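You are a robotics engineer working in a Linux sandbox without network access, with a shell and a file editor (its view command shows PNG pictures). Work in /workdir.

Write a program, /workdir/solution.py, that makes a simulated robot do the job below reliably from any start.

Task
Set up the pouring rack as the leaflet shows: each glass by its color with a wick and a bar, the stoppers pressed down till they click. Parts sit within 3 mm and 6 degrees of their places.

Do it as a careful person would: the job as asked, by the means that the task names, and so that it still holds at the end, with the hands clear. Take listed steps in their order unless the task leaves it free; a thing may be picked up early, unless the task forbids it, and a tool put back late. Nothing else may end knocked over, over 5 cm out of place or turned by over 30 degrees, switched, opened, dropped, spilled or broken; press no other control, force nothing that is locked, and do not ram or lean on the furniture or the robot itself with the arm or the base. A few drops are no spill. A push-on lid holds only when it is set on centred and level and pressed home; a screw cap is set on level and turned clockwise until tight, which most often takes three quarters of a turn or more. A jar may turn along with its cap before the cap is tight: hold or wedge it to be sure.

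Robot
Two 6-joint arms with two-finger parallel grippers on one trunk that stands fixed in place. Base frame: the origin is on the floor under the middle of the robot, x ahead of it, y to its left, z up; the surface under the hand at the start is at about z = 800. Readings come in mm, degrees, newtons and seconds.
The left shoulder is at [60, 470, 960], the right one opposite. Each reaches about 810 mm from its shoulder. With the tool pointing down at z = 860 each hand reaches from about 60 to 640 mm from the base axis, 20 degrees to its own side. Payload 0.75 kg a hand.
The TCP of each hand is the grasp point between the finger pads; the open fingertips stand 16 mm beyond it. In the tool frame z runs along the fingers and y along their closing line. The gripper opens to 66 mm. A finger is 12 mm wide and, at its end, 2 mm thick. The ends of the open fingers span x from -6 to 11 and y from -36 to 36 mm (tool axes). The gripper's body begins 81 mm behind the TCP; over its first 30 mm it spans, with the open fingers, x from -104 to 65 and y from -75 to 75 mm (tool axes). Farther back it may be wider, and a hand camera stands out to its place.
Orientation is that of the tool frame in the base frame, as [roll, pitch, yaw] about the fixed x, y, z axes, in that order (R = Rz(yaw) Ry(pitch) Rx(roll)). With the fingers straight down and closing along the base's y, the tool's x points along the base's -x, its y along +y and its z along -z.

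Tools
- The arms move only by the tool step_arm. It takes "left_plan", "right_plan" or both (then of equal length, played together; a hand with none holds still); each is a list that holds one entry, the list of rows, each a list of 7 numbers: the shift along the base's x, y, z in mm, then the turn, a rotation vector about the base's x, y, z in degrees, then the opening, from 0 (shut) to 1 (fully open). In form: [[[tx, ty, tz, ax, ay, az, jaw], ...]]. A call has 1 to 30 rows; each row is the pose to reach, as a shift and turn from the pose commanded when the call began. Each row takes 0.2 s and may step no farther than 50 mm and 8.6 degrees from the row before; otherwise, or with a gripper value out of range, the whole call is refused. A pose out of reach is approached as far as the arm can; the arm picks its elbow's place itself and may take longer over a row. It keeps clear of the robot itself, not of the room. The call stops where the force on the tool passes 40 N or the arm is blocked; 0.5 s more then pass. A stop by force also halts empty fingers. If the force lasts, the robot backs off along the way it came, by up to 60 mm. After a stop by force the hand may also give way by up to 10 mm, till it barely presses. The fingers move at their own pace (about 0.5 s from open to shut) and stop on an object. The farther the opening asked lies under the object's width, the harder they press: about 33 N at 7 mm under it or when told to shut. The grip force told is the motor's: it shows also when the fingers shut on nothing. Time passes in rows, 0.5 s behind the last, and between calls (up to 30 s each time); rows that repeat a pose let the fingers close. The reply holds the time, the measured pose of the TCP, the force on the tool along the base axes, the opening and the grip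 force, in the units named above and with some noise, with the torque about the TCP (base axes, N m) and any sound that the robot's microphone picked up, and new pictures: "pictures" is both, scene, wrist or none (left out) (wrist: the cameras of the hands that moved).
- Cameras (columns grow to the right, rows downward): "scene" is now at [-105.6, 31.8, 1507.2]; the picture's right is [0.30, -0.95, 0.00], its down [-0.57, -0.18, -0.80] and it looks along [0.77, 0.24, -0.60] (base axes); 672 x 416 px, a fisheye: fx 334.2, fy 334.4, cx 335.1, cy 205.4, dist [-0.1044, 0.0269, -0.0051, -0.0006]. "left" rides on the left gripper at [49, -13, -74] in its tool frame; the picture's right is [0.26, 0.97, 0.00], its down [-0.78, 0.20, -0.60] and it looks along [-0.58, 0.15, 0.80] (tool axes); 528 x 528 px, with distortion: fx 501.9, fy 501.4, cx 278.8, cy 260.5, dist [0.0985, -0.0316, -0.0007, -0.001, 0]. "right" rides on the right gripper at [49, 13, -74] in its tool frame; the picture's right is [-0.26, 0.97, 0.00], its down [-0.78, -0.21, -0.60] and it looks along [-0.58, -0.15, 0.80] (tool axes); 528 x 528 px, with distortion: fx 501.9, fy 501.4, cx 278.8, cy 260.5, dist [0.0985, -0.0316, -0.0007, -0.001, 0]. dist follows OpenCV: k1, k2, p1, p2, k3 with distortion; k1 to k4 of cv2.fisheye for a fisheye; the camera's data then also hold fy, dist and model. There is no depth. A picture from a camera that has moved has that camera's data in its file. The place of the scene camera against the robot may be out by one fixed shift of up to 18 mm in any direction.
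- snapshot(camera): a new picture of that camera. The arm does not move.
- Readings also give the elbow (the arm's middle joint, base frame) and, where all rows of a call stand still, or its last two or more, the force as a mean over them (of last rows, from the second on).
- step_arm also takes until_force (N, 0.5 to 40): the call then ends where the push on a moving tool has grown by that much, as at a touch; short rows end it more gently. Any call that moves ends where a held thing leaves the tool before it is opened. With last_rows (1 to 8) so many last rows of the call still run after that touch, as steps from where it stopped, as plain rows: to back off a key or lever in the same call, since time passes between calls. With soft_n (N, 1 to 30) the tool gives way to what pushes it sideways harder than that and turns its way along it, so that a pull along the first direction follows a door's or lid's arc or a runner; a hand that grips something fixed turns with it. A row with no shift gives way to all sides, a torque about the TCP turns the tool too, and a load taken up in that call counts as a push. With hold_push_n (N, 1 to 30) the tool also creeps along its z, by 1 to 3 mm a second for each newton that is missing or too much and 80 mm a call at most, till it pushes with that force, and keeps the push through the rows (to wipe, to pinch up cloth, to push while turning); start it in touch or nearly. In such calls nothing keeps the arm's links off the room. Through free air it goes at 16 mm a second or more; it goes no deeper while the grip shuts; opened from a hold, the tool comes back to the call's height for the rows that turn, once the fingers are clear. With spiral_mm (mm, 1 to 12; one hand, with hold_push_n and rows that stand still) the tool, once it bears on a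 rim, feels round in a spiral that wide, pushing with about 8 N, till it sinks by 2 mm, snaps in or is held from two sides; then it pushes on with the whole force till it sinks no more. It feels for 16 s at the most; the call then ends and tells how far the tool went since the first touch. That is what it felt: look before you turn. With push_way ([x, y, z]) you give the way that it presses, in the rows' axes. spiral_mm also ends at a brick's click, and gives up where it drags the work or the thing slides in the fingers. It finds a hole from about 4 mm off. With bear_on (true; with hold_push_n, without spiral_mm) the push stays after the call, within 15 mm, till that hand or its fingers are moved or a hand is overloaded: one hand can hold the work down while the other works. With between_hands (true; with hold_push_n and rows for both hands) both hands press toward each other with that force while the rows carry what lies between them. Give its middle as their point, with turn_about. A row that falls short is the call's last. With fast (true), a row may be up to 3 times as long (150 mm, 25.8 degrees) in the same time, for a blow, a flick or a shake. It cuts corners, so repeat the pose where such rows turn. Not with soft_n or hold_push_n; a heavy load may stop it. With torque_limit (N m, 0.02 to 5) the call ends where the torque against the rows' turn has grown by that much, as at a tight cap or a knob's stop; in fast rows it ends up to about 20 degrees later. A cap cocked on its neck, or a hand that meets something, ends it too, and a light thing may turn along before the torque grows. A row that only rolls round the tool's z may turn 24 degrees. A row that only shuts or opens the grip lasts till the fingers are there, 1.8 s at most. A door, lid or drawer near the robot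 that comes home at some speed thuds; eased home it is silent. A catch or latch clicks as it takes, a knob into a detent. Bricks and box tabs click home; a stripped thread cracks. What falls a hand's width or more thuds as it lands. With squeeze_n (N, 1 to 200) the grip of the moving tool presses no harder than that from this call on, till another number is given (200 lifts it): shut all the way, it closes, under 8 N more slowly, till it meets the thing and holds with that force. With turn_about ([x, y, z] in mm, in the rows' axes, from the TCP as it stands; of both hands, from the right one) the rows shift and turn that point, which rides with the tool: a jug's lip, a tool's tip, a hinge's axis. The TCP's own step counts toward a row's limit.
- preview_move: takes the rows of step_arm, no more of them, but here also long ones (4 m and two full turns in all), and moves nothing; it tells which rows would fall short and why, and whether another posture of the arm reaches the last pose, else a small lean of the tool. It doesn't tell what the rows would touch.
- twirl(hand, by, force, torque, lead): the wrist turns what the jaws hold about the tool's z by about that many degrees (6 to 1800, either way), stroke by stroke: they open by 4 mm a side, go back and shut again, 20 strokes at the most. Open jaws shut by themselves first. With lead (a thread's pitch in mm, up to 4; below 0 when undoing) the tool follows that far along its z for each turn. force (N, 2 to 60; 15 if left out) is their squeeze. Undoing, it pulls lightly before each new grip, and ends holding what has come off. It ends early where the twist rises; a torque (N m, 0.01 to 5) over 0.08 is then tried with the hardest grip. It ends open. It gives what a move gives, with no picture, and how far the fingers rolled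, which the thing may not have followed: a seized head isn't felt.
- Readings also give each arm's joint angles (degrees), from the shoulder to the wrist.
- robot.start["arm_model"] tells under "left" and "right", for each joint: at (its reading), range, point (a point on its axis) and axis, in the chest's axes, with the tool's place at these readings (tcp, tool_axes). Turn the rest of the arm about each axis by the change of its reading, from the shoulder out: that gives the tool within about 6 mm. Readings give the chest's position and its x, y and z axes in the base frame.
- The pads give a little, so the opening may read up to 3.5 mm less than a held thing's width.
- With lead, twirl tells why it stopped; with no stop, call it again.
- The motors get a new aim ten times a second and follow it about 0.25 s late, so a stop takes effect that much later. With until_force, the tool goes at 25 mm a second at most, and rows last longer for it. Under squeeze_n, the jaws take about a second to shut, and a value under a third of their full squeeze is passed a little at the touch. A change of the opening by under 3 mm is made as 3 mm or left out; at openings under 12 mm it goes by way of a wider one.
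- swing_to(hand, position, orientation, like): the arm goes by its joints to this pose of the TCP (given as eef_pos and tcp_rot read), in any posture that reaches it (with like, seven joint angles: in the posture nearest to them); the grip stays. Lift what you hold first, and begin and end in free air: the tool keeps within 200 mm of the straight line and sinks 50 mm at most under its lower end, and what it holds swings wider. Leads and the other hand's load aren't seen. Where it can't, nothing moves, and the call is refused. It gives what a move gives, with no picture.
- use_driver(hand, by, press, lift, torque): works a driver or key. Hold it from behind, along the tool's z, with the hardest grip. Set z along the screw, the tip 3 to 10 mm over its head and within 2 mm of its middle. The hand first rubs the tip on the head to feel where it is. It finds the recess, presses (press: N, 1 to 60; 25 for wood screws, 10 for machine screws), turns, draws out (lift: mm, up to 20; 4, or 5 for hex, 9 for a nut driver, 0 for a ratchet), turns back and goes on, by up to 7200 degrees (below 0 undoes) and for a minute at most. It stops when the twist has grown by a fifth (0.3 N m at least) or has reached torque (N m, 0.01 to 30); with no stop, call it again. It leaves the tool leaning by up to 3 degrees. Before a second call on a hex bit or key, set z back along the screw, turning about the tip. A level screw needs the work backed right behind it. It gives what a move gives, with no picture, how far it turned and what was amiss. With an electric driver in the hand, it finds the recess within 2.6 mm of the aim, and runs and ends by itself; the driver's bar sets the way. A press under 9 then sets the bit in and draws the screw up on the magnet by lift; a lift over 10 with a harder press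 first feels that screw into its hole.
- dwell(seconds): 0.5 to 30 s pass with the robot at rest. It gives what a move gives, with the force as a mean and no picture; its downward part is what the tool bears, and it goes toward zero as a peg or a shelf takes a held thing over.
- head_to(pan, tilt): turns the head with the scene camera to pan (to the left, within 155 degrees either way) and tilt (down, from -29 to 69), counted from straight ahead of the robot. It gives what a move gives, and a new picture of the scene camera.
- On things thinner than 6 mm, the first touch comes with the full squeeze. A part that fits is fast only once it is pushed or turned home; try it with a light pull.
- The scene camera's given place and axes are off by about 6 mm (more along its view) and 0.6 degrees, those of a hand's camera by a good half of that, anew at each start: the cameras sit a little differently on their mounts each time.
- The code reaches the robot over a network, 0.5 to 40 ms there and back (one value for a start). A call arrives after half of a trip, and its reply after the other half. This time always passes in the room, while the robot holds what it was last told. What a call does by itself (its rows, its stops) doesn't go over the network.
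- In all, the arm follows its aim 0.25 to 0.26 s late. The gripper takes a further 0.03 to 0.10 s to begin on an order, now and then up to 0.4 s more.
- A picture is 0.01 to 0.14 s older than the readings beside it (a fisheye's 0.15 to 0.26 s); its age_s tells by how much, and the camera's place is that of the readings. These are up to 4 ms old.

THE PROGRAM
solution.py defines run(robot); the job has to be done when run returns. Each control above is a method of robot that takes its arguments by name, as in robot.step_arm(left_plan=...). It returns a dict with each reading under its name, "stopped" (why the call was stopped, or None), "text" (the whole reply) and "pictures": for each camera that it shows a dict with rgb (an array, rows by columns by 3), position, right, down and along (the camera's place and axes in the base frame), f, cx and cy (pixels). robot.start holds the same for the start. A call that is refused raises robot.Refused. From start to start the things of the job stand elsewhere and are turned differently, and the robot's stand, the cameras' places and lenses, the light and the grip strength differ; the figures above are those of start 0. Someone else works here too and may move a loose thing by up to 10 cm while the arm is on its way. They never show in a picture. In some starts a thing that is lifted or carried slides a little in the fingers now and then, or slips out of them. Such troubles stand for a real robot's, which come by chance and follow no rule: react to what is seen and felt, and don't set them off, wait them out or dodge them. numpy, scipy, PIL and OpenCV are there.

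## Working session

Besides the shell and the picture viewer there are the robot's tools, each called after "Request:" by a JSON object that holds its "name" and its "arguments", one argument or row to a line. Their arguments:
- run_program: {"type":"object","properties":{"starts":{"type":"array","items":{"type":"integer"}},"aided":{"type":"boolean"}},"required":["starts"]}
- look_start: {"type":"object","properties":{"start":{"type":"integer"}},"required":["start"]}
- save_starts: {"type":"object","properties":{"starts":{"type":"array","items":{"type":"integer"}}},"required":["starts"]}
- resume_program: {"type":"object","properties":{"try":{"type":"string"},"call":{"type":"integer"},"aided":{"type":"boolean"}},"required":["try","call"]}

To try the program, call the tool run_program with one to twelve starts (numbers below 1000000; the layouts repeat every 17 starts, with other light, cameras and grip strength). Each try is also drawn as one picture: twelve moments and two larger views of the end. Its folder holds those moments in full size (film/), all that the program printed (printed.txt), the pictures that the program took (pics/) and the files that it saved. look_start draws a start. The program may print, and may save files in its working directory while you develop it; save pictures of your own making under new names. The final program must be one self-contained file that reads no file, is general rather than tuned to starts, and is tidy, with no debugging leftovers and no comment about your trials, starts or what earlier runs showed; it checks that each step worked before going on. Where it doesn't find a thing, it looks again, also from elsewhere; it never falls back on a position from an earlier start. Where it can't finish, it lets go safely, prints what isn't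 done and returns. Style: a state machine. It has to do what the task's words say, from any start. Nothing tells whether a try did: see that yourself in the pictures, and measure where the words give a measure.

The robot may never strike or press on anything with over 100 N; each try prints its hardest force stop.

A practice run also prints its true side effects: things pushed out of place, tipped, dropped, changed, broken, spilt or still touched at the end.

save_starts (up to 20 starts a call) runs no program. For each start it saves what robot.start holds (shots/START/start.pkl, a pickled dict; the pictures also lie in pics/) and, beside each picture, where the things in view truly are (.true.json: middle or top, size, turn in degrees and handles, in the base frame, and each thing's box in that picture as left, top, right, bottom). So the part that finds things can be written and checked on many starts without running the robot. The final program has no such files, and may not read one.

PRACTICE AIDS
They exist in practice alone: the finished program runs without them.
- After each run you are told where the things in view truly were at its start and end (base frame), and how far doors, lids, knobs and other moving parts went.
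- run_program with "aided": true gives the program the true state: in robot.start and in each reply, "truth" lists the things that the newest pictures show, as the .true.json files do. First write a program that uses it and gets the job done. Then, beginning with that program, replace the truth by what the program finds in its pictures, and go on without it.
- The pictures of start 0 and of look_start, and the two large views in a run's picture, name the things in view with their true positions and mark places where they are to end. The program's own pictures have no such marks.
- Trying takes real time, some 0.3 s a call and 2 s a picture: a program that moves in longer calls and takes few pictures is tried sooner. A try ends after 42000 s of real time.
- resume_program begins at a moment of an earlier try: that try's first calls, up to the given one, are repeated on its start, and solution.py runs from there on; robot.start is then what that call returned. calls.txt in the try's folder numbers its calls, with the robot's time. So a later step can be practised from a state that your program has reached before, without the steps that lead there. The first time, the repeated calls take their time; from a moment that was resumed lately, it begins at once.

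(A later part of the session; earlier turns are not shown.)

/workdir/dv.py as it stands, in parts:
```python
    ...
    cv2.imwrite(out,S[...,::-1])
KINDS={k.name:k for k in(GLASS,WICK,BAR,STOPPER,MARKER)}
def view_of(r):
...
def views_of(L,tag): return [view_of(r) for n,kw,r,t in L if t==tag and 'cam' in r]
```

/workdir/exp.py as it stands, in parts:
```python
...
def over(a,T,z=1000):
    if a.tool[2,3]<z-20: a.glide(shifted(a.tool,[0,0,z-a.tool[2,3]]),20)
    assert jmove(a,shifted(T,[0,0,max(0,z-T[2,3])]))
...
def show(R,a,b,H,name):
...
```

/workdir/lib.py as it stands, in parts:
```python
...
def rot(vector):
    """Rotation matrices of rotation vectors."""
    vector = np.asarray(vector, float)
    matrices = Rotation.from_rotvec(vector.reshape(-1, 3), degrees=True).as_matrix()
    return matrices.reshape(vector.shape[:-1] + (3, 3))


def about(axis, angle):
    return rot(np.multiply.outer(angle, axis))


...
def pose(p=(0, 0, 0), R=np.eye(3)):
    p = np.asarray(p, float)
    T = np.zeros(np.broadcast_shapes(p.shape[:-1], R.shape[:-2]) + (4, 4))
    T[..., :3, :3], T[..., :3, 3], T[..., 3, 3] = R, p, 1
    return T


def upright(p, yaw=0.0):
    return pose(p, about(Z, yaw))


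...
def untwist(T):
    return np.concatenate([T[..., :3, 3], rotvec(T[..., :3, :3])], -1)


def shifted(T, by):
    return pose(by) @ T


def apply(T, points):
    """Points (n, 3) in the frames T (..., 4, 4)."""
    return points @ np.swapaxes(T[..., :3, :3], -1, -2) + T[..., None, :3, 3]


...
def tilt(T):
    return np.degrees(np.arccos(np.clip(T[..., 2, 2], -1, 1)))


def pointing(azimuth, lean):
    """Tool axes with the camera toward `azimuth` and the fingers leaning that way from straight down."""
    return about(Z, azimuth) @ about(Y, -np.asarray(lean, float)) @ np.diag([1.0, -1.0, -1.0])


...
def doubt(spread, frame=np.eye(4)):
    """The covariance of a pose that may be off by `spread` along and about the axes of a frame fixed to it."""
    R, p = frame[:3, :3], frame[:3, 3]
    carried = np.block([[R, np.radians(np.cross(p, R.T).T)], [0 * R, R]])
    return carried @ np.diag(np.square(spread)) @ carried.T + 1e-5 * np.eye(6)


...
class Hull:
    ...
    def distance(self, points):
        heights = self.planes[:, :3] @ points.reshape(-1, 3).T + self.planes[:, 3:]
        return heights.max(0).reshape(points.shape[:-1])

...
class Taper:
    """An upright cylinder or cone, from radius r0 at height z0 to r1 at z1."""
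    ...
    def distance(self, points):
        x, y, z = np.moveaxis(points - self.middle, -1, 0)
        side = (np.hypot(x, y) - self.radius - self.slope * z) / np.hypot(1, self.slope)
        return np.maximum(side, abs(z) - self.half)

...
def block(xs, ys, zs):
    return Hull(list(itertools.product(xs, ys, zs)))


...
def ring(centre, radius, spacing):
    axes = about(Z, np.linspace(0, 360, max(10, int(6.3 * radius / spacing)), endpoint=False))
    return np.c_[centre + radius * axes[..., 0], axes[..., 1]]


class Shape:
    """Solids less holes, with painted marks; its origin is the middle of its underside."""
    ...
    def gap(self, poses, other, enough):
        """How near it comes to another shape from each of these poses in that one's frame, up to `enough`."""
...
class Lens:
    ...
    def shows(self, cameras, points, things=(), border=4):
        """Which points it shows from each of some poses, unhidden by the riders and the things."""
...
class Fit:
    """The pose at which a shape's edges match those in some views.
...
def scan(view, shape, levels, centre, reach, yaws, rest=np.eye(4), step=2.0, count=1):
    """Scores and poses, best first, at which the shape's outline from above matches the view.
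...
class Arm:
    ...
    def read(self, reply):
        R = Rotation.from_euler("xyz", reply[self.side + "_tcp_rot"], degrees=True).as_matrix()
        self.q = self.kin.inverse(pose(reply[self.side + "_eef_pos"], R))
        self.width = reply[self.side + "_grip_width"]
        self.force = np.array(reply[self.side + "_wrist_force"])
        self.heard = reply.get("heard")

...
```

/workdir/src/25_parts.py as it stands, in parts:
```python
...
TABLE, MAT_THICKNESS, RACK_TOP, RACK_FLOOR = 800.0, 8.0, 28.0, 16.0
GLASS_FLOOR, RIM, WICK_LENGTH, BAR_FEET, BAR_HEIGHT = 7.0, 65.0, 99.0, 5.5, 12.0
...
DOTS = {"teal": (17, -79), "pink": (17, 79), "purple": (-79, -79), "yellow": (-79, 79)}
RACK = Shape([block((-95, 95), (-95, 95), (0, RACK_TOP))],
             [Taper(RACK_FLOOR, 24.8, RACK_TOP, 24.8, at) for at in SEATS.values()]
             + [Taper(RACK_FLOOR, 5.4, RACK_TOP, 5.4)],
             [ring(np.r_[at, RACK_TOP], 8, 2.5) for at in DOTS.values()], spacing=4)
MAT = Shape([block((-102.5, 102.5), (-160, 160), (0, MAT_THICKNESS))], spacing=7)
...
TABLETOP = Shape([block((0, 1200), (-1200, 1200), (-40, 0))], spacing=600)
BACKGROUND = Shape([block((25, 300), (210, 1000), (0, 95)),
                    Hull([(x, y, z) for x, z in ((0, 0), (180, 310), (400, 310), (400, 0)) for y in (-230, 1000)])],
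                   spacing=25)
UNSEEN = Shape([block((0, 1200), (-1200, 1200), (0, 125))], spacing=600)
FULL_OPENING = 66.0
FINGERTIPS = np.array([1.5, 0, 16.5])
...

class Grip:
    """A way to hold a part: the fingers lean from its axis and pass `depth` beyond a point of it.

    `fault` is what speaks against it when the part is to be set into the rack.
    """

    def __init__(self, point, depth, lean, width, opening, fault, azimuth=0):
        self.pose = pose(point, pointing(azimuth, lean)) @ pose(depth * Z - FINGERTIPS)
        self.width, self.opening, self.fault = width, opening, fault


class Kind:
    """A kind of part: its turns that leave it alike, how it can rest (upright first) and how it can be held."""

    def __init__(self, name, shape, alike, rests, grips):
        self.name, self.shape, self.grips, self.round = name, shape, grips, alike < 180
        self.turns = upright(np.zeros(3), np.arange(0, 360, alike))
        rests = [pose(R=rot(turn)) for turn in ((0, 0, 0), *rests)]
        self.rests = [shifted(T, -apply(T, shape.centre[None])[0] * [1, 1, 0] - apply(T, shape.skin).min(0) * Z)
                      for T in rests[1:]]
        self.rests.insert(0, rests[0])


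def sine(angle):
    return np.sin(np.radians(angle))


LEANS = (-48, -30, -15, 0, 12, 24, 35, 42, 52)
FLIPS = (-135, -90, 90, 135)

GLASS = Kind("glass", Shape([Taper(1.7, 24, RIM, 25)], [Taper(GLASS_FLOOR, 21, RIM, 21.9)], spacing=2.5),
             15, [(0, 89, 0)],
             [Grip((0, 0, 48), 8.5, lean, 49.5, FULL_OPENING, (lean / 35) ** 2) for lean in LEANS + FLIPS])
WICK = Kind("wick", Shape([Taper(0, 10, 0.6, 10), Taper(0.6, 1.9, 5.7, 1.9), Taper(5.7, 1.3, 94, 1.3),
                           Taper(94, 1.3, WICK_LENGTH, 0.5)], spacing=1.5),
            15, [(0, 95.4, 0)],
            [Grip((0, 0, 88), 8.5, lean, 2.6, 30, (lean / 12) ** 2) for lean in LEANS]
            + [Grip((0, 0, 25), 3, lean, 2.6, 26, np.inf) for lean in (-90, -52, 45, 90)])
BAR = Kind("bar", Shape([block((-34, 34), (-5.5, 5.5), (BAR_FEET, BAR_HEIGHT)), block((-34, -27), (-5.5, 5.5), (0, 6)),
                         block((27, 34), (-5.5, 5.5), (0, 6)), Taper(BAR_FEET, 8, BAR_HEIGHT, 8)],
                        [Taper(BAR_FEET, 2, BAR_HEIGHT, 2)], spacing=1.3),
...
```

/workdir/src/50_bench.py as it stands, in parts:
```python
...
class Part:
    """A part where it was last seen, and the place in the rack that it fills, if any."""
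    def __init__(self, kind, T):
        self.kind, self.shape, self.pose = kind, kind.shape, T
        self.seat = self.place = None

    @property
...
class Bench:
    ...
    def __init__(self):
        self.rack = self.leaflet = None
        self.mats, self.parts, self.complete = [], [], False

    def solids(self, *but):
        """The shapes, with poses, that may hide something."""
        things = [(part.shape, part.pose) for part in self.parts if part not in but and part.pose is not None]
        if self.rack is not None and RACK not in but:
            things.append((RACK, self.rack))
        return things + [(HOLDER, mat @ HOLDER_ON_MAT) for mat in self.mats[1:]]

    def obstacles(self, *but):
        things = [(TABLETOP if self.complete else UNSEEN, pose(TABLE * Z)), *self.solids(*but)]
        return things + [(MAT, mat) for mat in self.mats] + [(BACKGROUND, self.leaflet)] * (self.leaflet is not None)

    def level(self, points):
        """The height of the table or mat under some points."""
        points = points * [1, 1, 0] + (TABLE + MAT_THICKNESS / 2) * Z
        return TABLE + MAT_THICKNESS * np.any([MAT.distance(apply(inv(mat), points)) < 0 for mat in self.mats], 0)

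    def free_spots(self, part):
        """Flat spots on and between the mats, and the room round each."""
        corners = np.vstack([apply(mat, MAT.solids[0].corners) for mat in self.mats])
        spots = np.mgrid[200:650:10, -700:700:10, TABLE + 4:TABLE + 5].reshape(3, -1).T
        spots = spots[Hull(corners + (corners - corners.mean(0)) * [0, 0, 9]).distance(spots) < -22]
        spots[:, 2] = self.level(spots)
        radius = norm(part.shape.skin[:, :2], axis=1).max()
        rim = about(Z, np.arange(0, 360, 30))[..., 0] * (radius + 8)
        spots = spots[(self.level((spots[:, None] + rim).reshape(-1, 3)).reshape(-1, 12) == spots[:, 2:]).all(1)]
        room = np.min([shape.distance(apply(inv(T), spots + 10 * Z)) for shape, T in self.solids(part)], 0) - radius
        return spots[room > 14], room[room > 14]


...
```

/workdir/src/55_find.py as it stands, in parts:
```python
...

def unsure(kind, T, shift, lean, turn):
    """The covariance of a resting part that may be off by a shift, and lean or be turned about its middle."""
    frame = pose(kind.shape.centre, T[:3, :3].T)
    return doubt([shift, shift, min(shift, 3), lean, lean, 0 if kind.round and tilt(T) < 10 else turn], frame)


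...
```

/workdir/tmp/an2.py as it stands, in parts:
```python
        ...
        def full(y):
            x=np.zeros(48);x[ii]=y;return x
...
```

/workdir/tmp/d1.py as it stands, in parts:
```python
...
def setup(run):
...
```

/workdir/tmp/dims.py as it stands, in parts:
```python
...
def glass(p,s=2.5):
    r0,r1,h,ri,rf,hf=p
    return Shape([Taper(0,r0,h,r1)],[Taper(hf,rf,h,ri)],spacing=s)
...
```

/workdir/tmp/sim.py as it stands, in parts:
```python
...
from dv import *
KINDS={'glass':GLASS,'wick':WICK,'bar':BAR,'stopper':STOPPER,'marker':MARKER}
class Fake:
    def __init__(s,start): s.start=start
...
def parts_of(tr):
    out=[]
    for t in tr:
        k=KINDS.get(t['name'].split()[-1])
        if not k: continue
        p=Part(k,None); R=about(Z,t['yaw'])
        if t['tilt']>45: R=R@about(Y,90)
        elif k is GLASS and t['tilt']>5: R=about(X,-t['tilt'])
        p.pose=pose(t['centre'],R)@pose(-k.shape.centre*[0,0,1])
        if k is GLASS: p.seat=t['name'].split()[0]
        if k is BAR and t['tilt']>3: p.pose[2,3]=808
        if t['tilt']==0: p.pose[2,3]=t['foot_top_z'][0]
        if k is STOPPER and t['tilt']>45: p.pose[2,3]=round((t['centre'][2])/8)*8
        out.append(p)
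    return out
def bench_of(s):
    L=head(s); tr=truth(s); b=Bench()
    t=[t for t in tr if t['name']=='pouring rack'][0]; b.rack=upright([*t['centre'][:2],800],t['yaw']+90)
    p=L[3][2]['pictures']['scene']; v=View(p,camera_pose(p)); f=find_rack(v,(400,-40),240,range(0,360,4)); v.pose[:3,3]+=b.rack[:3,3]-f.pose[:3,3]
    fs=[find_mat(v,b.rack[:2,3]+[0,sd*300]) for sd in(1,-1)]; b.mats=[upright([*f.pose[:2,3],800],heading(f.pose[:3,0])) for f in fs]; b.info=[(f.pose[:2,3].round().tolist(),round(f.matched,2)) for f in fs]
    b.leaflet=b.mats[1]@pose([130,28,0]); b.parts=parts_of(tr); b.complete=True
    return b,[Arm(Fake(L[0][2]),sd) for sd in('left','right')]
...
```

View /workdir/tmp/m.png

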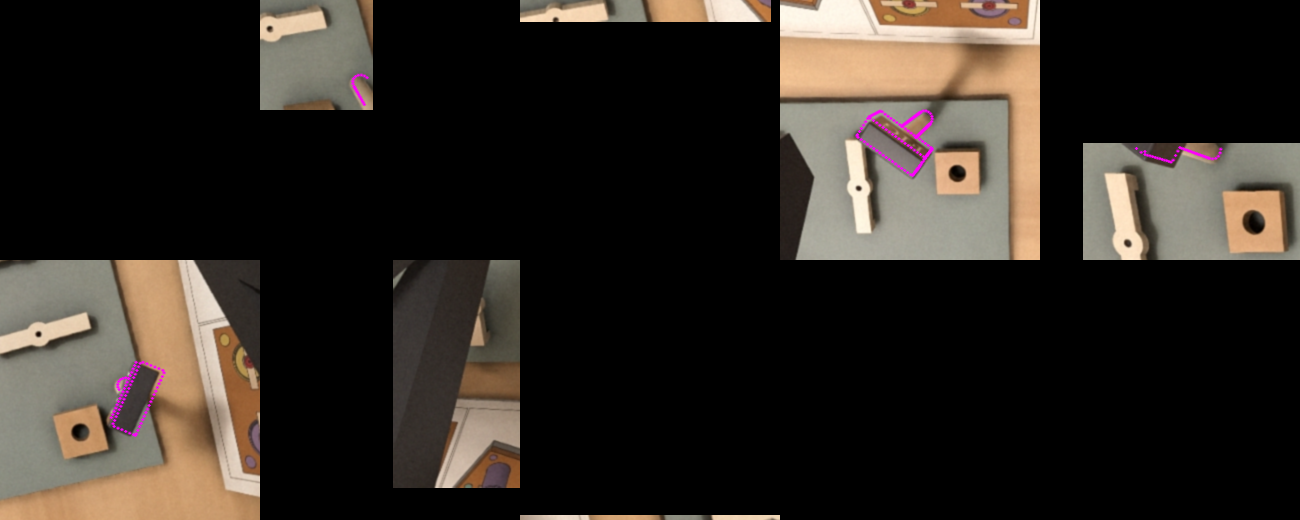

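```bash
cd /workdir && python3 - <<'E'
p='src/25_parts.py'; s=open(p).read()
s=s[:s.index('class Grip')]+'''class Grip:
    """A way to hold a part: the fingers lean from its axis and pass `depth` beyond a point of it.

    `fault` is what speaks against it when the part is to be set into the rack.
    """

    def __init__(self, point, depth, lean, width, opening, fault=np.inf, azimuth=0, roll=0):
        self.pose = pose(point, pointing(azimuth, lean) @ about(Z, roll)) @ pose(depth * Z - FINGERTIPS)
        self.width, self.opening, self.fault = width, opening, fault


class Kind:
    """A kind of part.

    It has turns that leave it alike, ways to rest (upright first), grips, and points that show its
    colour, which `tint` tells from others. `entry` is how far above its place it begins to engage.
    """

    def __init__(self, name, count, shape, alike, falls, grips, entry, swatch=(), tint=None):
        self.name, self.count, self.shape, self.grips, self.entry = name, count, shape, grips, entry
        self.round, self.turns = alike < 180, upright(np.zeros(3), np.arange(0, 360, alike))
        self.swatch, self.tint, self.rests = np.reshape(swatch, (-1, 3)), tint, [np.eye(4)]
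        for T in (pose(R=rot(fall)) for fall in falls):
            self.rests.append(shifted(T, -np.r_[T[:2, :3] @ shape.centre, apply(T, shape.skin)[:, 2].min()]))


def sine(angle):
    return np.sin(np.radians(angle))


LEANS = (-48, -30, -15, 0, 12, 24, 35, 42, 52)
FLIPS = (-135, -90, 90, 135)

GLASS = Kind(
    "glass", 4, Shape([Taper(1.7, 24, RIM, 25)], [Taper(GLASS_FLOOR, 21, RIM, 21.9)], spacing=2.5), 15, [(0, 89, 0)],
    [Grip((0, 0, 48), 8.5, lean, 49.5, FULL_OPENING, (lean / 30) ** 2) for lean in LEANS + FLIPS],
    entry=13.5, swatch=ring(50 * Z, 23, 12)[:, :3])
WICK = Kind(
    "wick", 4, Shape([Taper(0, 10, 0.6, 10), Taper(0.6, 1.9, 5.7, 1.9), Taper(5.7, 1.3, 94, 1.3),
                      Taper(94, 1.3, WICK_LENGTH, 0.5)], spacing=1.5), 15, [(0, 95.4, 0)],
    [Grip((0, 0, 88), 8.5, lean, 2.6, 30, (lean / 12) ** 2) for lean in LEANS]
    + [Grip((0, 0, 25), 3, lean, 2.6, 26) for lean in (-90, -52, 45, 90)],
    entry=1)
BAR = Kind(
    "bar", 4, Shape([block((-34, 34), (-5.5, 5.5), (BAR_FEET, BAR_HEIGHT)), block((-34, -27), (-5.5, 5.5), (0, 6)),
                     block((27, 34), (-5.5, 5.5), (0, 6)), Taper(BAR_FEET, 8, BAR_HEIGHT, 8)],
                    [Taper(BAR_FEET, 2, BAR_HEIGHT, 2)], spacing=1.3), 180, [(180, 0, 0)],
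    [Grip((-32.5 + lean / 8.75, 0, 3 + lean / 17.5), 0, lean, 11, 26, ((lean - 28) / 20) ** 2)
     for lean in LEANS if lean >= 0]
    + [Grip((-19, 0, 3 + 5 * abs(sine(lean))), 0, lean, 11, 26, azimuth=azimuth)
       for lean in (-30, 0, 35) for azimuth in (0, 180)],
    entry=6.5)
STOPPER = Kind(
    "stopper", 4, Shape([Taper(0, 8, 10.5, 8), Taper(10.5, 8, 15, 5)], [Taper(0, 1.5, 15, 1.5)], spacing=0.8),
    15, [(0, 90, 0), (180, 0, 0)],
    [Grip((3 * sine(lean), 0, 2.6 + 5 * abs(sine(lean))), 0, lean, 16, 30, ((lean - 24) / 25) ** 2)
     for lean in LEANS + FLIPS]
    + [Grip((0, 0, 7.5), 4, 90, 15, 28, roll=roll) for roll in (-90, 90)],
    entry=3, swatch=ring(7 * Z, 4, 12)[:, :3], tint=lambda red, green, blue: red > 1.6 * green)
MARKER = Kind(
    "marker", 1, Shape([Taper(0, 5, 77, 5), block((-16.8, 16.8), (-5.9, 5.9), (75.7, 98.8))], spacing=1.8),
    180, [(89.3, 0, 0)],
    [Grip((0, 0, 90), 7, lean, width, opening, (lean / 15) ** 2 + azimuth / 90, azimuth)
     for lean in LEANS for width, opening, azimuth in ((11.8, 34, 0), (33.6, 56, 90))],
    entry=13.5, swatch=[(x, 0, 90) for x in (-9, 0, 9)], tint=lambda red, green, blue: red < 1.5 * blue < 200)
KINDS = (GLASS, BAR, STOPPER, MARKER, WICK)
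'''
open(p,'w').write(s)

p='src/50_bench.py'; s=open(p).read()
s=s.replace('''        self.seat = self.place = None
''','''        self.colour = self.seat = self.place = None
''')
s=s.replace('''        self.mats, self.parts, self.complete = [], [], False
''','''        self.mats, self.parts, self.dots = [], [], {}
        self.written_off = Counter()

    def missing(self):
        """How many parts of each kind are still to be found."""
        return Counter({kind: kind.count for kind in KINDS}) - Counter(part.kind for part in self.parts) - self.written_off

    def loose(self):
        return [part for part in self.parts if not part.place]
''')
s=s.replace("if part not in but and part.pose is not None]","if part not in but]").replace("(TABLETOP if self.complete else UNSEEN,","(UNSEEN if self.missing() else TABLETOP,")
s=s.replace('''        """The height of the table or mat under some points."""
        points = points * [1, 1, 0] + (TABLE + MAT_THICKNESS / 2) * Z
        return TABLE + MAT_THICKNESS * np.any([MAT.distance(apply(inv(mat), points)) < 0 for mat in self.mats], 0)
''','''        """The height of the table, mat or rack under some points."""
        points = points * [1, 1, 0] + (TABLE + 1) * Z
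        slabs = [(RACK, self.rack, RACK_TOP), *((MAT, mat, MAT_THICKNESS) for mat in self.mats)]
        return TABLE + np.max([top * (shape.distance(apply(inv(T), points)) < 0) for shape, T, top in slabs], 0)
''')
s=s.replace("        return spots[room > 14], room[room > 14]","        free = (room > 14) & (spots[:, 2] < TABLE + RACK_TOP)\n        return spots[free], room[free]")
open(p,'w').write(s)

p='src/55_find.py'; s=open(p).read()
s=s[:s.index('def unsure')]+'''def unsure(kind, T, shift, lean, turn, pivot=None):
    """The covariance of a resting part that may be off by a shift, and lean or be turned about a point of it."""
    frame = pose(kind.shape.centre if pivot is None else pivot, T[:3, :3].T)
    return doubt([shift, shift, min(shift, 3), lean, lean, 0 if kind.round and tilt(T) < 10 else turn], frame)


def showing(views, shape, T, things, share=0.5):
    return [view for view in views if view.shows(view.pose, apply(T, shape.skin[::3]), things).mean() > share]


def colour(views, points, things):
    colours = np.vstack([view.colours(points, things) for view in views])
    return np.median(colours, 0) if len(colours) else np.full(3, np.nan)


def hints(bench, views, kind, rests, height):
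    """Poses, best first, at which the views may show a part of this kind that rests at about this height."""
    found = []
    for view, rest in itertools.product(views, rests):
        eye, axis = view.pose[:3, 3], view.pose[:3, 2]
        yaws = np.arange(0, 360 if 45 < tilt(rest) < 135 else 1 if kind.round else 180, 7.5)
        centre = eye + axis * (height + 25 - eye[2]) / min(axis[2], -0.5)
        for score, T in scan(view, kind.shape, [height], centre, 180, yaws, rest, count=8):
            sight = apply(T, kind.shape.centre[None])[0] - eye
            T = shifted(T, sight * (bench.level(T[None, :3, 3])[0] - height) / sight[2])
            behind = BACKGROUND.distance(apply(inv(bench.leaflet), T[None, :3, 3] + 5 * Z))[0] < -5
            if not behind and (not kind.tint or kind.tint(*colour([view], apply(T, kind.swatch), ()))):
                found.append((score, T))
    return [T for _, T in sorted(found, key=lambda hint: -hint[0])]


def best_fit(kind, T, views, things):
    """The best match near a pose, allowing for a glass that leans and a stopper that has fallen over."""
    guesses = [(T, unsure(kind, T, 3, 5, 5))]
    if kind is GLASS:
        guesses.append((T, unsure(kind, T, 3, 12, 5, RIM * Z)))
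    if kind is STOPPER:
        centre = apply(T, kind.shape.centre[None])[0]
        for rest, yaw in itertools.product(kind.rests, range(0, 360, 45)):
            if yaw == 0 or rest is kind.rests[1]:
                guess = upright(centre - 7.7 * Z, yaw) @ rest
                guesses.append((guess, unsure(kind, guess, 2, 3, 15)))
    fits = [Fit(kind.shape, guess, prior, views, things) for guess, prior in guesses]
    fit = max(fits, key=lambda fit: fit.matched)
    return Fit(kind.shape, fit.pose, unsure(kind, fit.pose, 2, 3, 5), views, things)


def discover(bench, views, kind, rests):
    """Adds to the bench such missing parts of a kind as the views show."""
    tried, things = [], bench.solids()
    for T in hints(bench, views, kind, rests, TABLE + MAT_THICKNESS):
        if not bench.missing()[kind] or len(tried) > 30:
            return
        taken = [part for part in bench.parts if norm(part.centre - apply(T, kind.shape.centre[None])[0]) < 13]
        if taken or any(norm((T - other)[:3, 3]) < 10 and (T[:3, 2] @ other[:3, 2]) > 0.9 for other in tried):
            continue
        tried.append(T)
        seen = showing(views, kind.shape, T, things)
        if len(seen) < 2:
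            continue
        fit = best_fit(kind, T, seen, things)
        overlap = min(kind.shape.gap(inv(where) @ fit.pose[None], shape, 5)[0] for shape, where in things) < -3.5
        if fit.matched > 0.64 and not overlap:
            part = Part(kind, fit.pose)
            part.colour = colour(seen, apply(fit.pose, kind.swatch), things) if kind is GLASS else None
            bench.parts.append(part)
            things = bench.solids()


def take_stock(bench, views):
    """Brings the bench's loose parts up to date with some views; tells whether any had moved."""
    moved = False
    for part in bench.loose():
        things, before = bench.solids(part), part.centre
        if seen := showing(views, part.shape, part.pose, things, 0.7):
            fit = Fit(part.shape, part.pose, unsure(part.kind, part.pose, 3, 3, 4), seen, things)
            if fit.matched < 0.4:
                bench.parts.remove(part)
                bench.last_seen, moved = before, True
            elif len(seen) > 1 and fit.matched > 0.6:
                part.pose = fit.pose
                moved |= norm(part.centre - before) > 6
    for rests in (slice(1), slice(1, None)):
        for kind in bench.missing():
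            discover(bench, views, kind, kind.rests[rests])
    glasses = [part for part in bench.parts if part.kind is GLASS]
    if glasses and bench.dots:
        hues, dots = (np.diff(np.log(np.array(colours) + 10)) for colours in
                      ([glass.colour for glass in glasses], list(bench.dots.values())))
        for i, j in zip(*linear_sum_assignment(norm(hues[:, None] - dots, axis=-1) ** 2)):
            glasses[i].seat = list(bench.dots)[j]
    return moved
'''
open(p,'w').write(s)
p='src/50_bench.py'; s=open(p).read()
s=s.replace("self.rack = self.leaflet = None","self.rack = self.leaflet = self.last_seen = None")
open(p,'w').write(s)
p='dv.py'; s=open(p).read()
s=s.replace("KINDS={k.name:k for k in(GLASS,WICK,BAR,STOPPER,MARKER)}","KIND={k.name:k for k in KINDS}").replace("KINDS[r","KIND[r")
open(p,'w').write(s)
p='tmp/sim.py'; s=open(p).read()
s=s.replace("KINDS={'glass':GLASS,'wick':WICK,'bar':BAR,'stopper':STOPPER,'marker':MARKER}\n","").replace("KINDS.get","KIND.get").replace("b.complete=True","b.written_off=b.missing()")
open(p,'w').write(s)
E
python3 build.py rec.py dev.py; cat > tmp/d2.py <<'E'
import sys; sys.path.insert(0,'/workdir'); sys.path.insert(0,'/workdir/tmp')
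from d1 import *
for run in sys.argv[1:]:
    L,b,ps=setup(run); V=views_of(L,'survey'); t0=time.time(); C=views_of(L,'calibrate')[-9:]
    b.dots={k:colour(C,apply(b.rack,ring(np.r_[d,28.],4,12)[:,:3]),()) for k,d in DOTS.items()}
    for side in('left','right'): 
        vs=[v for v in V if v.side==side]; i=side=='right'
        f=Fit(MAT,b.mats[i],doubt([4,4,1,.2,.2,1]),vs); print('   mat',untwist(inv(b.mats[i])@f.pose).round(1),'%.2f'%f.matched,end=''); b.mats[i]=f.pose
    take_stock(b,V); o=f'\n{run} {time.time()-t0:.0f}s missing {[(k.name,n) for k,n in b.missing().items()]}'
    for p in b.parts:
        q=min([q for q in ps if q.kind is p.kind],key=lambda q:norm(q.centre-p.centre)); o+=f' {p.kind.name[0]}{norm(q.centre-p.centre):.0f}'+(f't{tilt(p.pose):.0f}/{tilt(q.pose):.0f}' if max(tilt(p.pose),tilt(q.pose))>3 else '')+('!' if p.seat!=q.seat else '')
    print(o,flush=True); pickle.dump(dict(rack=b.rack,mats=b.mats,leaflet=b.leaflet,parts=[(p.kind.name,p.pose,p.seat) for p in b.parts],start=L[0][2]),open(f'tmp/bench_{run}.pkl','wb'))
E
export OMP_NUM_THREADS=1 OPENBLAS_NUM_THREADS=1; python3 tmp/d2.py 015_start7 016_start21 016_start8 016_start15 > tmp/o1 2>&1 & python3 tmp/d2.py 016_start13 016_start6 016_start9 > tmp/o2 2>&1; wait; cat tmp/o1 tmp/o2
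```

```text
   mat [ 1.   0.1  0.3 -0.  -0.2 -0.2] 0.79   mat [ 0.8 -1.2 -0.5 -0.1 -0.2 -0.4] 0.85
015_start7 16s missing [] g1 g1 g1 g1 b2t3/0 b2 b2t5/0 b3t8/0 s2 s2 s6t93/90 s2 m2 w2 w2 w2 w1
   mat [ 1.1 -1.7  0.1 -0.2 -0.1 -0.4] 0.72   mat [ 0.2 -6.  -1.   0.3 -0.1 -0.1] 0.73
016_start21 18s missing [] g1 g1 g1 g1 b1 b1 b1 b4t8/0 s1 s4t176/0 s2 s2 m2 w1 w2 w2 w1
   mat [ 0.2  0.4 -0.6  0.  -0.1  0.1] 0.81   mat [ 0.2 -0.2 -0.9 -0.1 -0.   0.1] 0.88
016_start8 15s missing [] g1 g1 g1 g1t20/20 b2 b2 b2 b1t5/0 s5t179/0 s4t179/0 s5t179/0 s5t179/0 m2 w2 w2 w2 w2
   mat [ 0.4 -0.6 -0.6 -0.  -0.1 -0.2] 0.88   mat [-0.8 -1.5 -0.5 -0.2 -0.2  0.2] 0.82
016_start15 16s missing [] g0 g0 g1 g0 b1 b1 b1 b3t11/0 s5t179/0 s4t179/0 s4t178/0 s1t89/90 m0 w2 w1 w1 w2
   mat [-0.2 -0.9 -0.6 -0.  -0.2  0.7] 0.77   mat [ 1.5 -0.3 -0.7 -0.1 -0.1 -0.1] 0.85
016_start13 18s missing [] g2 g3 g2 g4t15/16 b2 b2 b3 b2 s4t180/0 s2 s5t179/0 s3t88/90 m4 w2 w2 w3 w3
   mat [-1.2 -1.4 -0.7  0.1 -0.1  0.3] 0.85   mat [ 1.1 -2.5 -0.4  0.  -0.1  0.2] 0.85
016_start6 15s missing [] g2 g1 g2 g2 b2 b3 b4t6/0 b2 s5t177/0 s5t179/0 s4 s4t175/90 m3 w2 w3 w4 w0
   mat [-0.3 -0.5 -1.1  0.  -0.1 -0.1] 0.74   mat [ 0.1  0.8 -1.3  0.  -0.  -0.2] 0.95
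016_start9 13s missing [] g1 g2 g1 g1 b2 b1 b1t4/0 b2 s1 s2 s1 s3 m1 w1 w1 w2 w2
```

```bash
cd /workdir && wc -l src/*.py && cat src/00* 2>/dev/null; cat src/10_geometry.py src/20_shapes.py
```

```text
   18 src/00_head.py
   84 src/10_geometry.py
  123 src/20_shapes.py
  114 src/25_parts.py
  180 src/30_vision.py
  260 src/40_arm.py
   98 src/50_bench.py
  111 src/55_find.py
  189 src/60_plan.py
   78 src/70_job.py
 1255 total
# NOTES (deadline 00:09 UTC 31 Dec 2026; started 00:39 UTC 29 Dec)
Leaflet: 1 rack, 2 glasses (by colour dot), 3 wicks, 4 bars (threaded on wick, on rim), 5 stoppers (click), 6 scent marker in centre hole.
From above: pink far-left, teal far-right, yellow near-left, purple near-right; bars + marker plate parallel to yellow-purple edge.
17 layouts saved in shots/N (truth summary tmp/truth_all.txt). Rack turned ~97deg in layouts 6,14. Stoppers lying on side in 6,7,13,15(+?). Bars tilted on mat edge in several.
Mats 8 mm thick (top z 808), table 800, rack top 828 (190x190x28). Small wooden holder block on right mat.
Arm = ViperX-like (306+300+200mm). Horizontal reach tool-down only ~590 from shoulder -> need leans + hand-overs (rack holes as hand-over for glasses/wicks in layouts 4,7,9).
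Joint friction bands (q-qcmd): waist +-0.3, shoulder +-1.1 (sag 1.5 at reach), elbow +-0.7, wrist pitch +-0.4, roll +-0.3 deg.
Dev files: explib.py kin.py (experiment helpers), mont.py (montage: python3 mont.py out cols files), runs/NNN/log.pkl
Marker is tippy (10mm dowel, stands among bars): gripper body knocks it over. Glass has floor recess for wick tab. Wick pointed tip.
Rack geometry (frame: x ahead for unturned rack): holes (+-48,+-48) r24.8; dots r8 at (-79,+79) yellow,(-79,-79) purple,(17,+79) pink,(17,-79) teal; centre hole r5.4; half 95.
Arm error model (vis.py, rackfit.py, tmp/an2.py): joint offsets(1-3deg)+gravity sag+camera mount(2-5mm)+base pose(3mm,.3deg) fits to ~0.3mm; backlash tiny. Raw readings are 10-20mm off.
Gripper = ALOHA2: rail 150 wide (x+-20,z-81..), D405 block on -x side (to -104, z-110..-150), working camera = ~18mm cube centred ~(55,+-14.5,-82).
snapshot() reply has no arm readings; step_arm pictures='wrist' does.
Aim noise: any commanded rotation scatters wrist joints ~0.5deg (1mm at TCP); pure translations scatter ~0.4mm; zero rows change nothing. Needs ~1s to settle (waist slow). -> fine approach by pure translation + feedback.
Real time ~0.8 x sim time (0.6 s per short call). Use aided=true for experiments (keeps tally clean).
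"""Sets up the votive pouring rack as its leaflet shows.

A state machine (class Job, at the end) calibrates both arms on pictures of the rack, finds the
parts, and then takes the leaflet's steps in their order: glasses, wicks, bars, stoppers, marker.
Every part is located by fitting its outline to hand-camera pictures: where it lies, in the
fingers, and again where it was put. Lengths are in mm, angles in degrees, poses are 4 x 4.
"""
import itertools
from collections import Counter
from functools import lru_cache

import cv2
import numpy as np
from numpy.linalg import inv, norm
from scipy.optimize import linear_sum_assignment
from scipy.spatial import ConvexHull
from scipy.spatial.transform import Rotation


# ---------------------------------------------------------------------------------- geometry

X, Y, Z = np.eye(3)


def rot(vector):
    """Rotation matrices of rotation vectors."""
    vector = np.asarray(vector, float)
    matrices = Rotation.from_rotvec(vector.reshape(-1, 3), degrees=True).as_matrix()
    return matrices.reshape(vector.shape[:-1] + (3, 3))


def about(axis, angle):
    return rot(np.multiply.outer(angle, axis))


def rotvec(R):
    return Rotation.from_matrix(R.reshape(-1, 3, 3)).as_rotvec(degrees=True).reshape(R.shape[:-1])


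def pose(p=(0, 0, 0), R=np.eye(3)):
    p = np.asarray(p, float)
    T = np.zeros(np.broadcast_shapes(p.shape[:-1], R.shape[:-2]) + (4, 4))
    T[..., :3, :3], T[..., :3, 3], T[..., 3, 3] = R, p, 1
    return T


def upright(p, yaw=0.0):
    return pose(p, about(Z, yaw))


def twist(x):
    """The pose of a shift x[:3] and a turn x[3:]."""
    return pose(x[..., :3], rot(x[..., 3:]))


def untwist(T):
    return np.concatenate([T[..., :3, 3], rotvec(T[..., :3, :3])], -1)


def shifted(T, by):
    return pose(by) @ T


def apply(T, points):
    """Points (n, 3) in the frames T (..., 4, 4)."""
    return points @ np.swapaxes(T[..., :3, :3], -1, -2) + T[..., None, :3, 3]


def unit(v):
    return v / np.maximum(norm(v, axis=-1, keepdims=True), 1e-9)


def wrap(angle, period=360.0):
    return (angle + period / 2) % period - period / 2


def heading(v):
    return np.degrees(np.arctan2(v[..., 1], v[..., 0]))


def tilt(T):
    return np.degrees(np.arccos(np.clip(T[..., 2, 2], -1, 1)))


def pointing(azimuth, lean):
    """Tool axes with the camera toward `azimuth` and the fingers leaning that way from straight down."""
    return about(Z, azimuth) @ about(Y, -np.asarray(lean, float)) @ np.diag([1.0, -1.0, -1.0])


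def line(start, end, step=12.0, swing=5.0):
    """Poses from start (left out) to end."""
    shift, turn = end[:3, 3] - start[:3, 3], rotvec(end[:3, :3] @ start[:3, :3].T)
    count = int(max(norm(shift) / step, norm(turn) / swing)) + 1
    part = np.arange(1, count + 1)[:, None] / count
    return pose(start[:3, 3] + part * shift, rot(part * turn) @ start[:3, :3])


def doubt(spread, frame=np.eye(4)):
    """The covariance of a pose that may be off by `spread` along and about the axes of a frame fixed to it."""
    R, p = frame[:3, :3], frame[:3, 3]
    carried = np.block([[R, np.radians(np.cross(p, R.T).T)], [0 * R, R]])
    return carried @ np.diag(np.square(spread)) @ carried.T + 1e-5 * np.eye(6)


# ------------------------------------------------------------------------------------ shapes

class Hull:
    """The convex solid round some corners."""

    def __init__(self, corners):
        self.corners = np.array(corners, float)
        self.planes = np.unique(ConvexHull(self.corners).equations.round(6), axis=0)

    def distance(self, points):
        heights = self.planes[:, :3] @ points.reshape(-1, 3).T + self.planes[:, 3:]
        return heights.max(0).reshape(points.shape[:-1])

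    def edges(self, spacing):
        touching = abs(self.corners @ self.planes[:, :3].T + self.planes[:, 3]) < 1e-2
        return np.vstack([segment(self.corners[i], self.corners[j], spacing)
                          for i, j in itertools.combinations(range(len(touching)), 2)
                          if (touching[i] & touching[j]).sum() > 1])

    def flanks(self, spacing, eye=None):
        return np.zeros((0, 6))


class Taper:
    """An upright cylinder or cone, from radius r0 at height z0 to r1 at z1."""

    def __init__(self, z0, r0, z1, r1, at=(0, 0)):
        self.ends = [(np.r_[at, z0], r0), (np.r_[at, z1], r1)]
        self.middle, self.half = np.r_[at, (z0 + z1) / 2], (z1 - z0) / 2
        self.radius, self.slope = (r0 + r1) / 2, (r1 - r0) / (z1 - z0)

    def distance(self, points):
        x, y, z = np.moveaxis(points - self.middle, -1, 0)
        side = (np.hypot(x, y) - self.radius - self.slope * z) / np.hypot(1, self.slope)
        return np.maximum(side, abs(z) - self.half)

    def edges(self, spacing):
        return np.vstack([ring(centre, radius, spacing) for centre, radius in self.ends])

    def flanks(self, spacing, eye=None):
        """Lines up its side: all round, or the two that bound it as seen from `eye`."""
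        if eye is None:
            angles = np.linspace(0, 360, max(3, int(6.3 * self.radius / spacing)), endpoint=False)
        else:
            eye = eye - self.middle
            cosine = (self.radius + self.slope * eye[2]) / max(norm(eye[:2]), 1e-6)
            if abs(cosine) > 0.95:
                return np.zeros((0, 6))
            angles = heading(eye) + np.degrees(np.arccos(cosine)) * np.array([-1, 1])
        return np.vstack([segment(*(centre + radius * out for centre, radius in self.ends), spacing)
                          for out in about(Z, angles)[..., 0]])


def block(xs, ys, zs):
    return Hull(list(itertools.product(xs, ys, zs)))


def segment(a, b, spacing):
    """Rows of a point and the direction of the edge that it lies on."""
    count = max(2, int(norm(b - a) / spacing))
    return np.c_[a + (np.arange(count)[:, None] + 0.5) / count * (b - a), np.tile(unit(b - a), (count, 1))]


def ring(centre, radius, spacing):
    axes = about(Z, np.linspace(0, 360, max(10, int(6.3 * radius / spacing)), endpoint=False))
    return np.c_[centre + radius * axes[..., 0], axes[..., 1]]


class Shape:
    """Solids less holes, with painted marks; its origin is the middle of its underside."""

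    def __init__(self, solids, holes=(), marks=(), spacing=2.0):
        self.solids, self.holes, self.spacing = solids, holes, spacing
        edges = np.vstack([piece.edges(spacing) for piece in (*solids, *holes)])
        across = unit(np.cross(edges[:, 3:], [0.36, 0.48, 0.8]))
        turns = rot(np.multiply.outer(np.arange(0, 360, 10), edges[:, 3:]))
        filled = (self.distance(edges[:, :3] + 0.3 * (turns @ across[..., None])[..., 0]) < 0).mean(0)
        self.creases = np.vstack([edges[(filled > 0.1) & (filled < 0.44)], *marks])
        self.skin = np.vstack([lines(max(spacing, 6))[:, :3] for solid in solids
                               for lines in (solid.edges, solid.flanks)])
        self.centre = (self.skin.min(0) + self.skin.max(0)) / 2
        self.size = norm(self.skin - self.centre, axis=1).max()

    def distance(self, points):
        """At least so far the points are from it; below zero inside."""
        d = np.min([solid.distance(points) for solid in self.solids], 0)
        for hole in self.holes:
            d = np.maximum(d, -hole.distance(points))
        return d

    def hides(self, points, eye, margin):
        """Whether the line from each point to the eye comes nearer to it than `margin`."""
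        ways, length = unit(eye - points), norm(eye - points, axis=1)
        along = ((self.centre - points) * ways).sum(1)
        open_ = np.flatnonzero(norm(points + along[:, None] * ways - self.centre, axis=1) < self.size + margin)
        gone, hidden = np.maximum(along - self.size - margin, 0.3), np.zeros(len(points), bool)
        end = np.minimum(along + self.size + margin, length - 25)
        while len(open_ := open_[gone[open_] < end[open_]]):
            d = self.distance(points[open_] + gone[open_, None] * ways[open_]) - margin
            hidden[open_] = d < 0
            gone[open_] += np.maximum(d, np.minimum(0.3 + 0.2 * gone[open_], 2.0))
            open_ = open_[d >= 0]
        return hidden

    def outline(self, eye):
        """The edges that are seen from `eye`."""
        flanks = np.vstack([solid.flanks(self.spacing, eye) for solid in self.solids])
        edges = np.vstack([self.creases, flanks[abs(self.distance(flanks[:, :3])) < 0.1]])
        endways = abs((unit(eye - edges[:, :3]) * edges[:, 3:]).sum(1)) > 0.985
        return edges[~endways & ~self.hides(edges[:, :3], eye, -0.12)]

    def gap(self, poses, other, enough):
        """How near it comes to another shape from each of these poses in that one's frame, up to `enough`."""
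        back = inv(poses)
        near = np.maximum(other.distance(apply(poses, self.centre[None])[:, 0]) - self.size,
                          self.distance(apply(back, other.centre[None])[:, 0]) - other.size) < enough
        gaps = np.full(len(poses), float(enough))
        if near.any():
            gaps[near] = np.minimum(other.distance(apply(poses[near], self.skin)).min(1),
                                    self.distance(apply(back[near], other.skin)).min(1))
        return np.minimum(gaps, enough)
```

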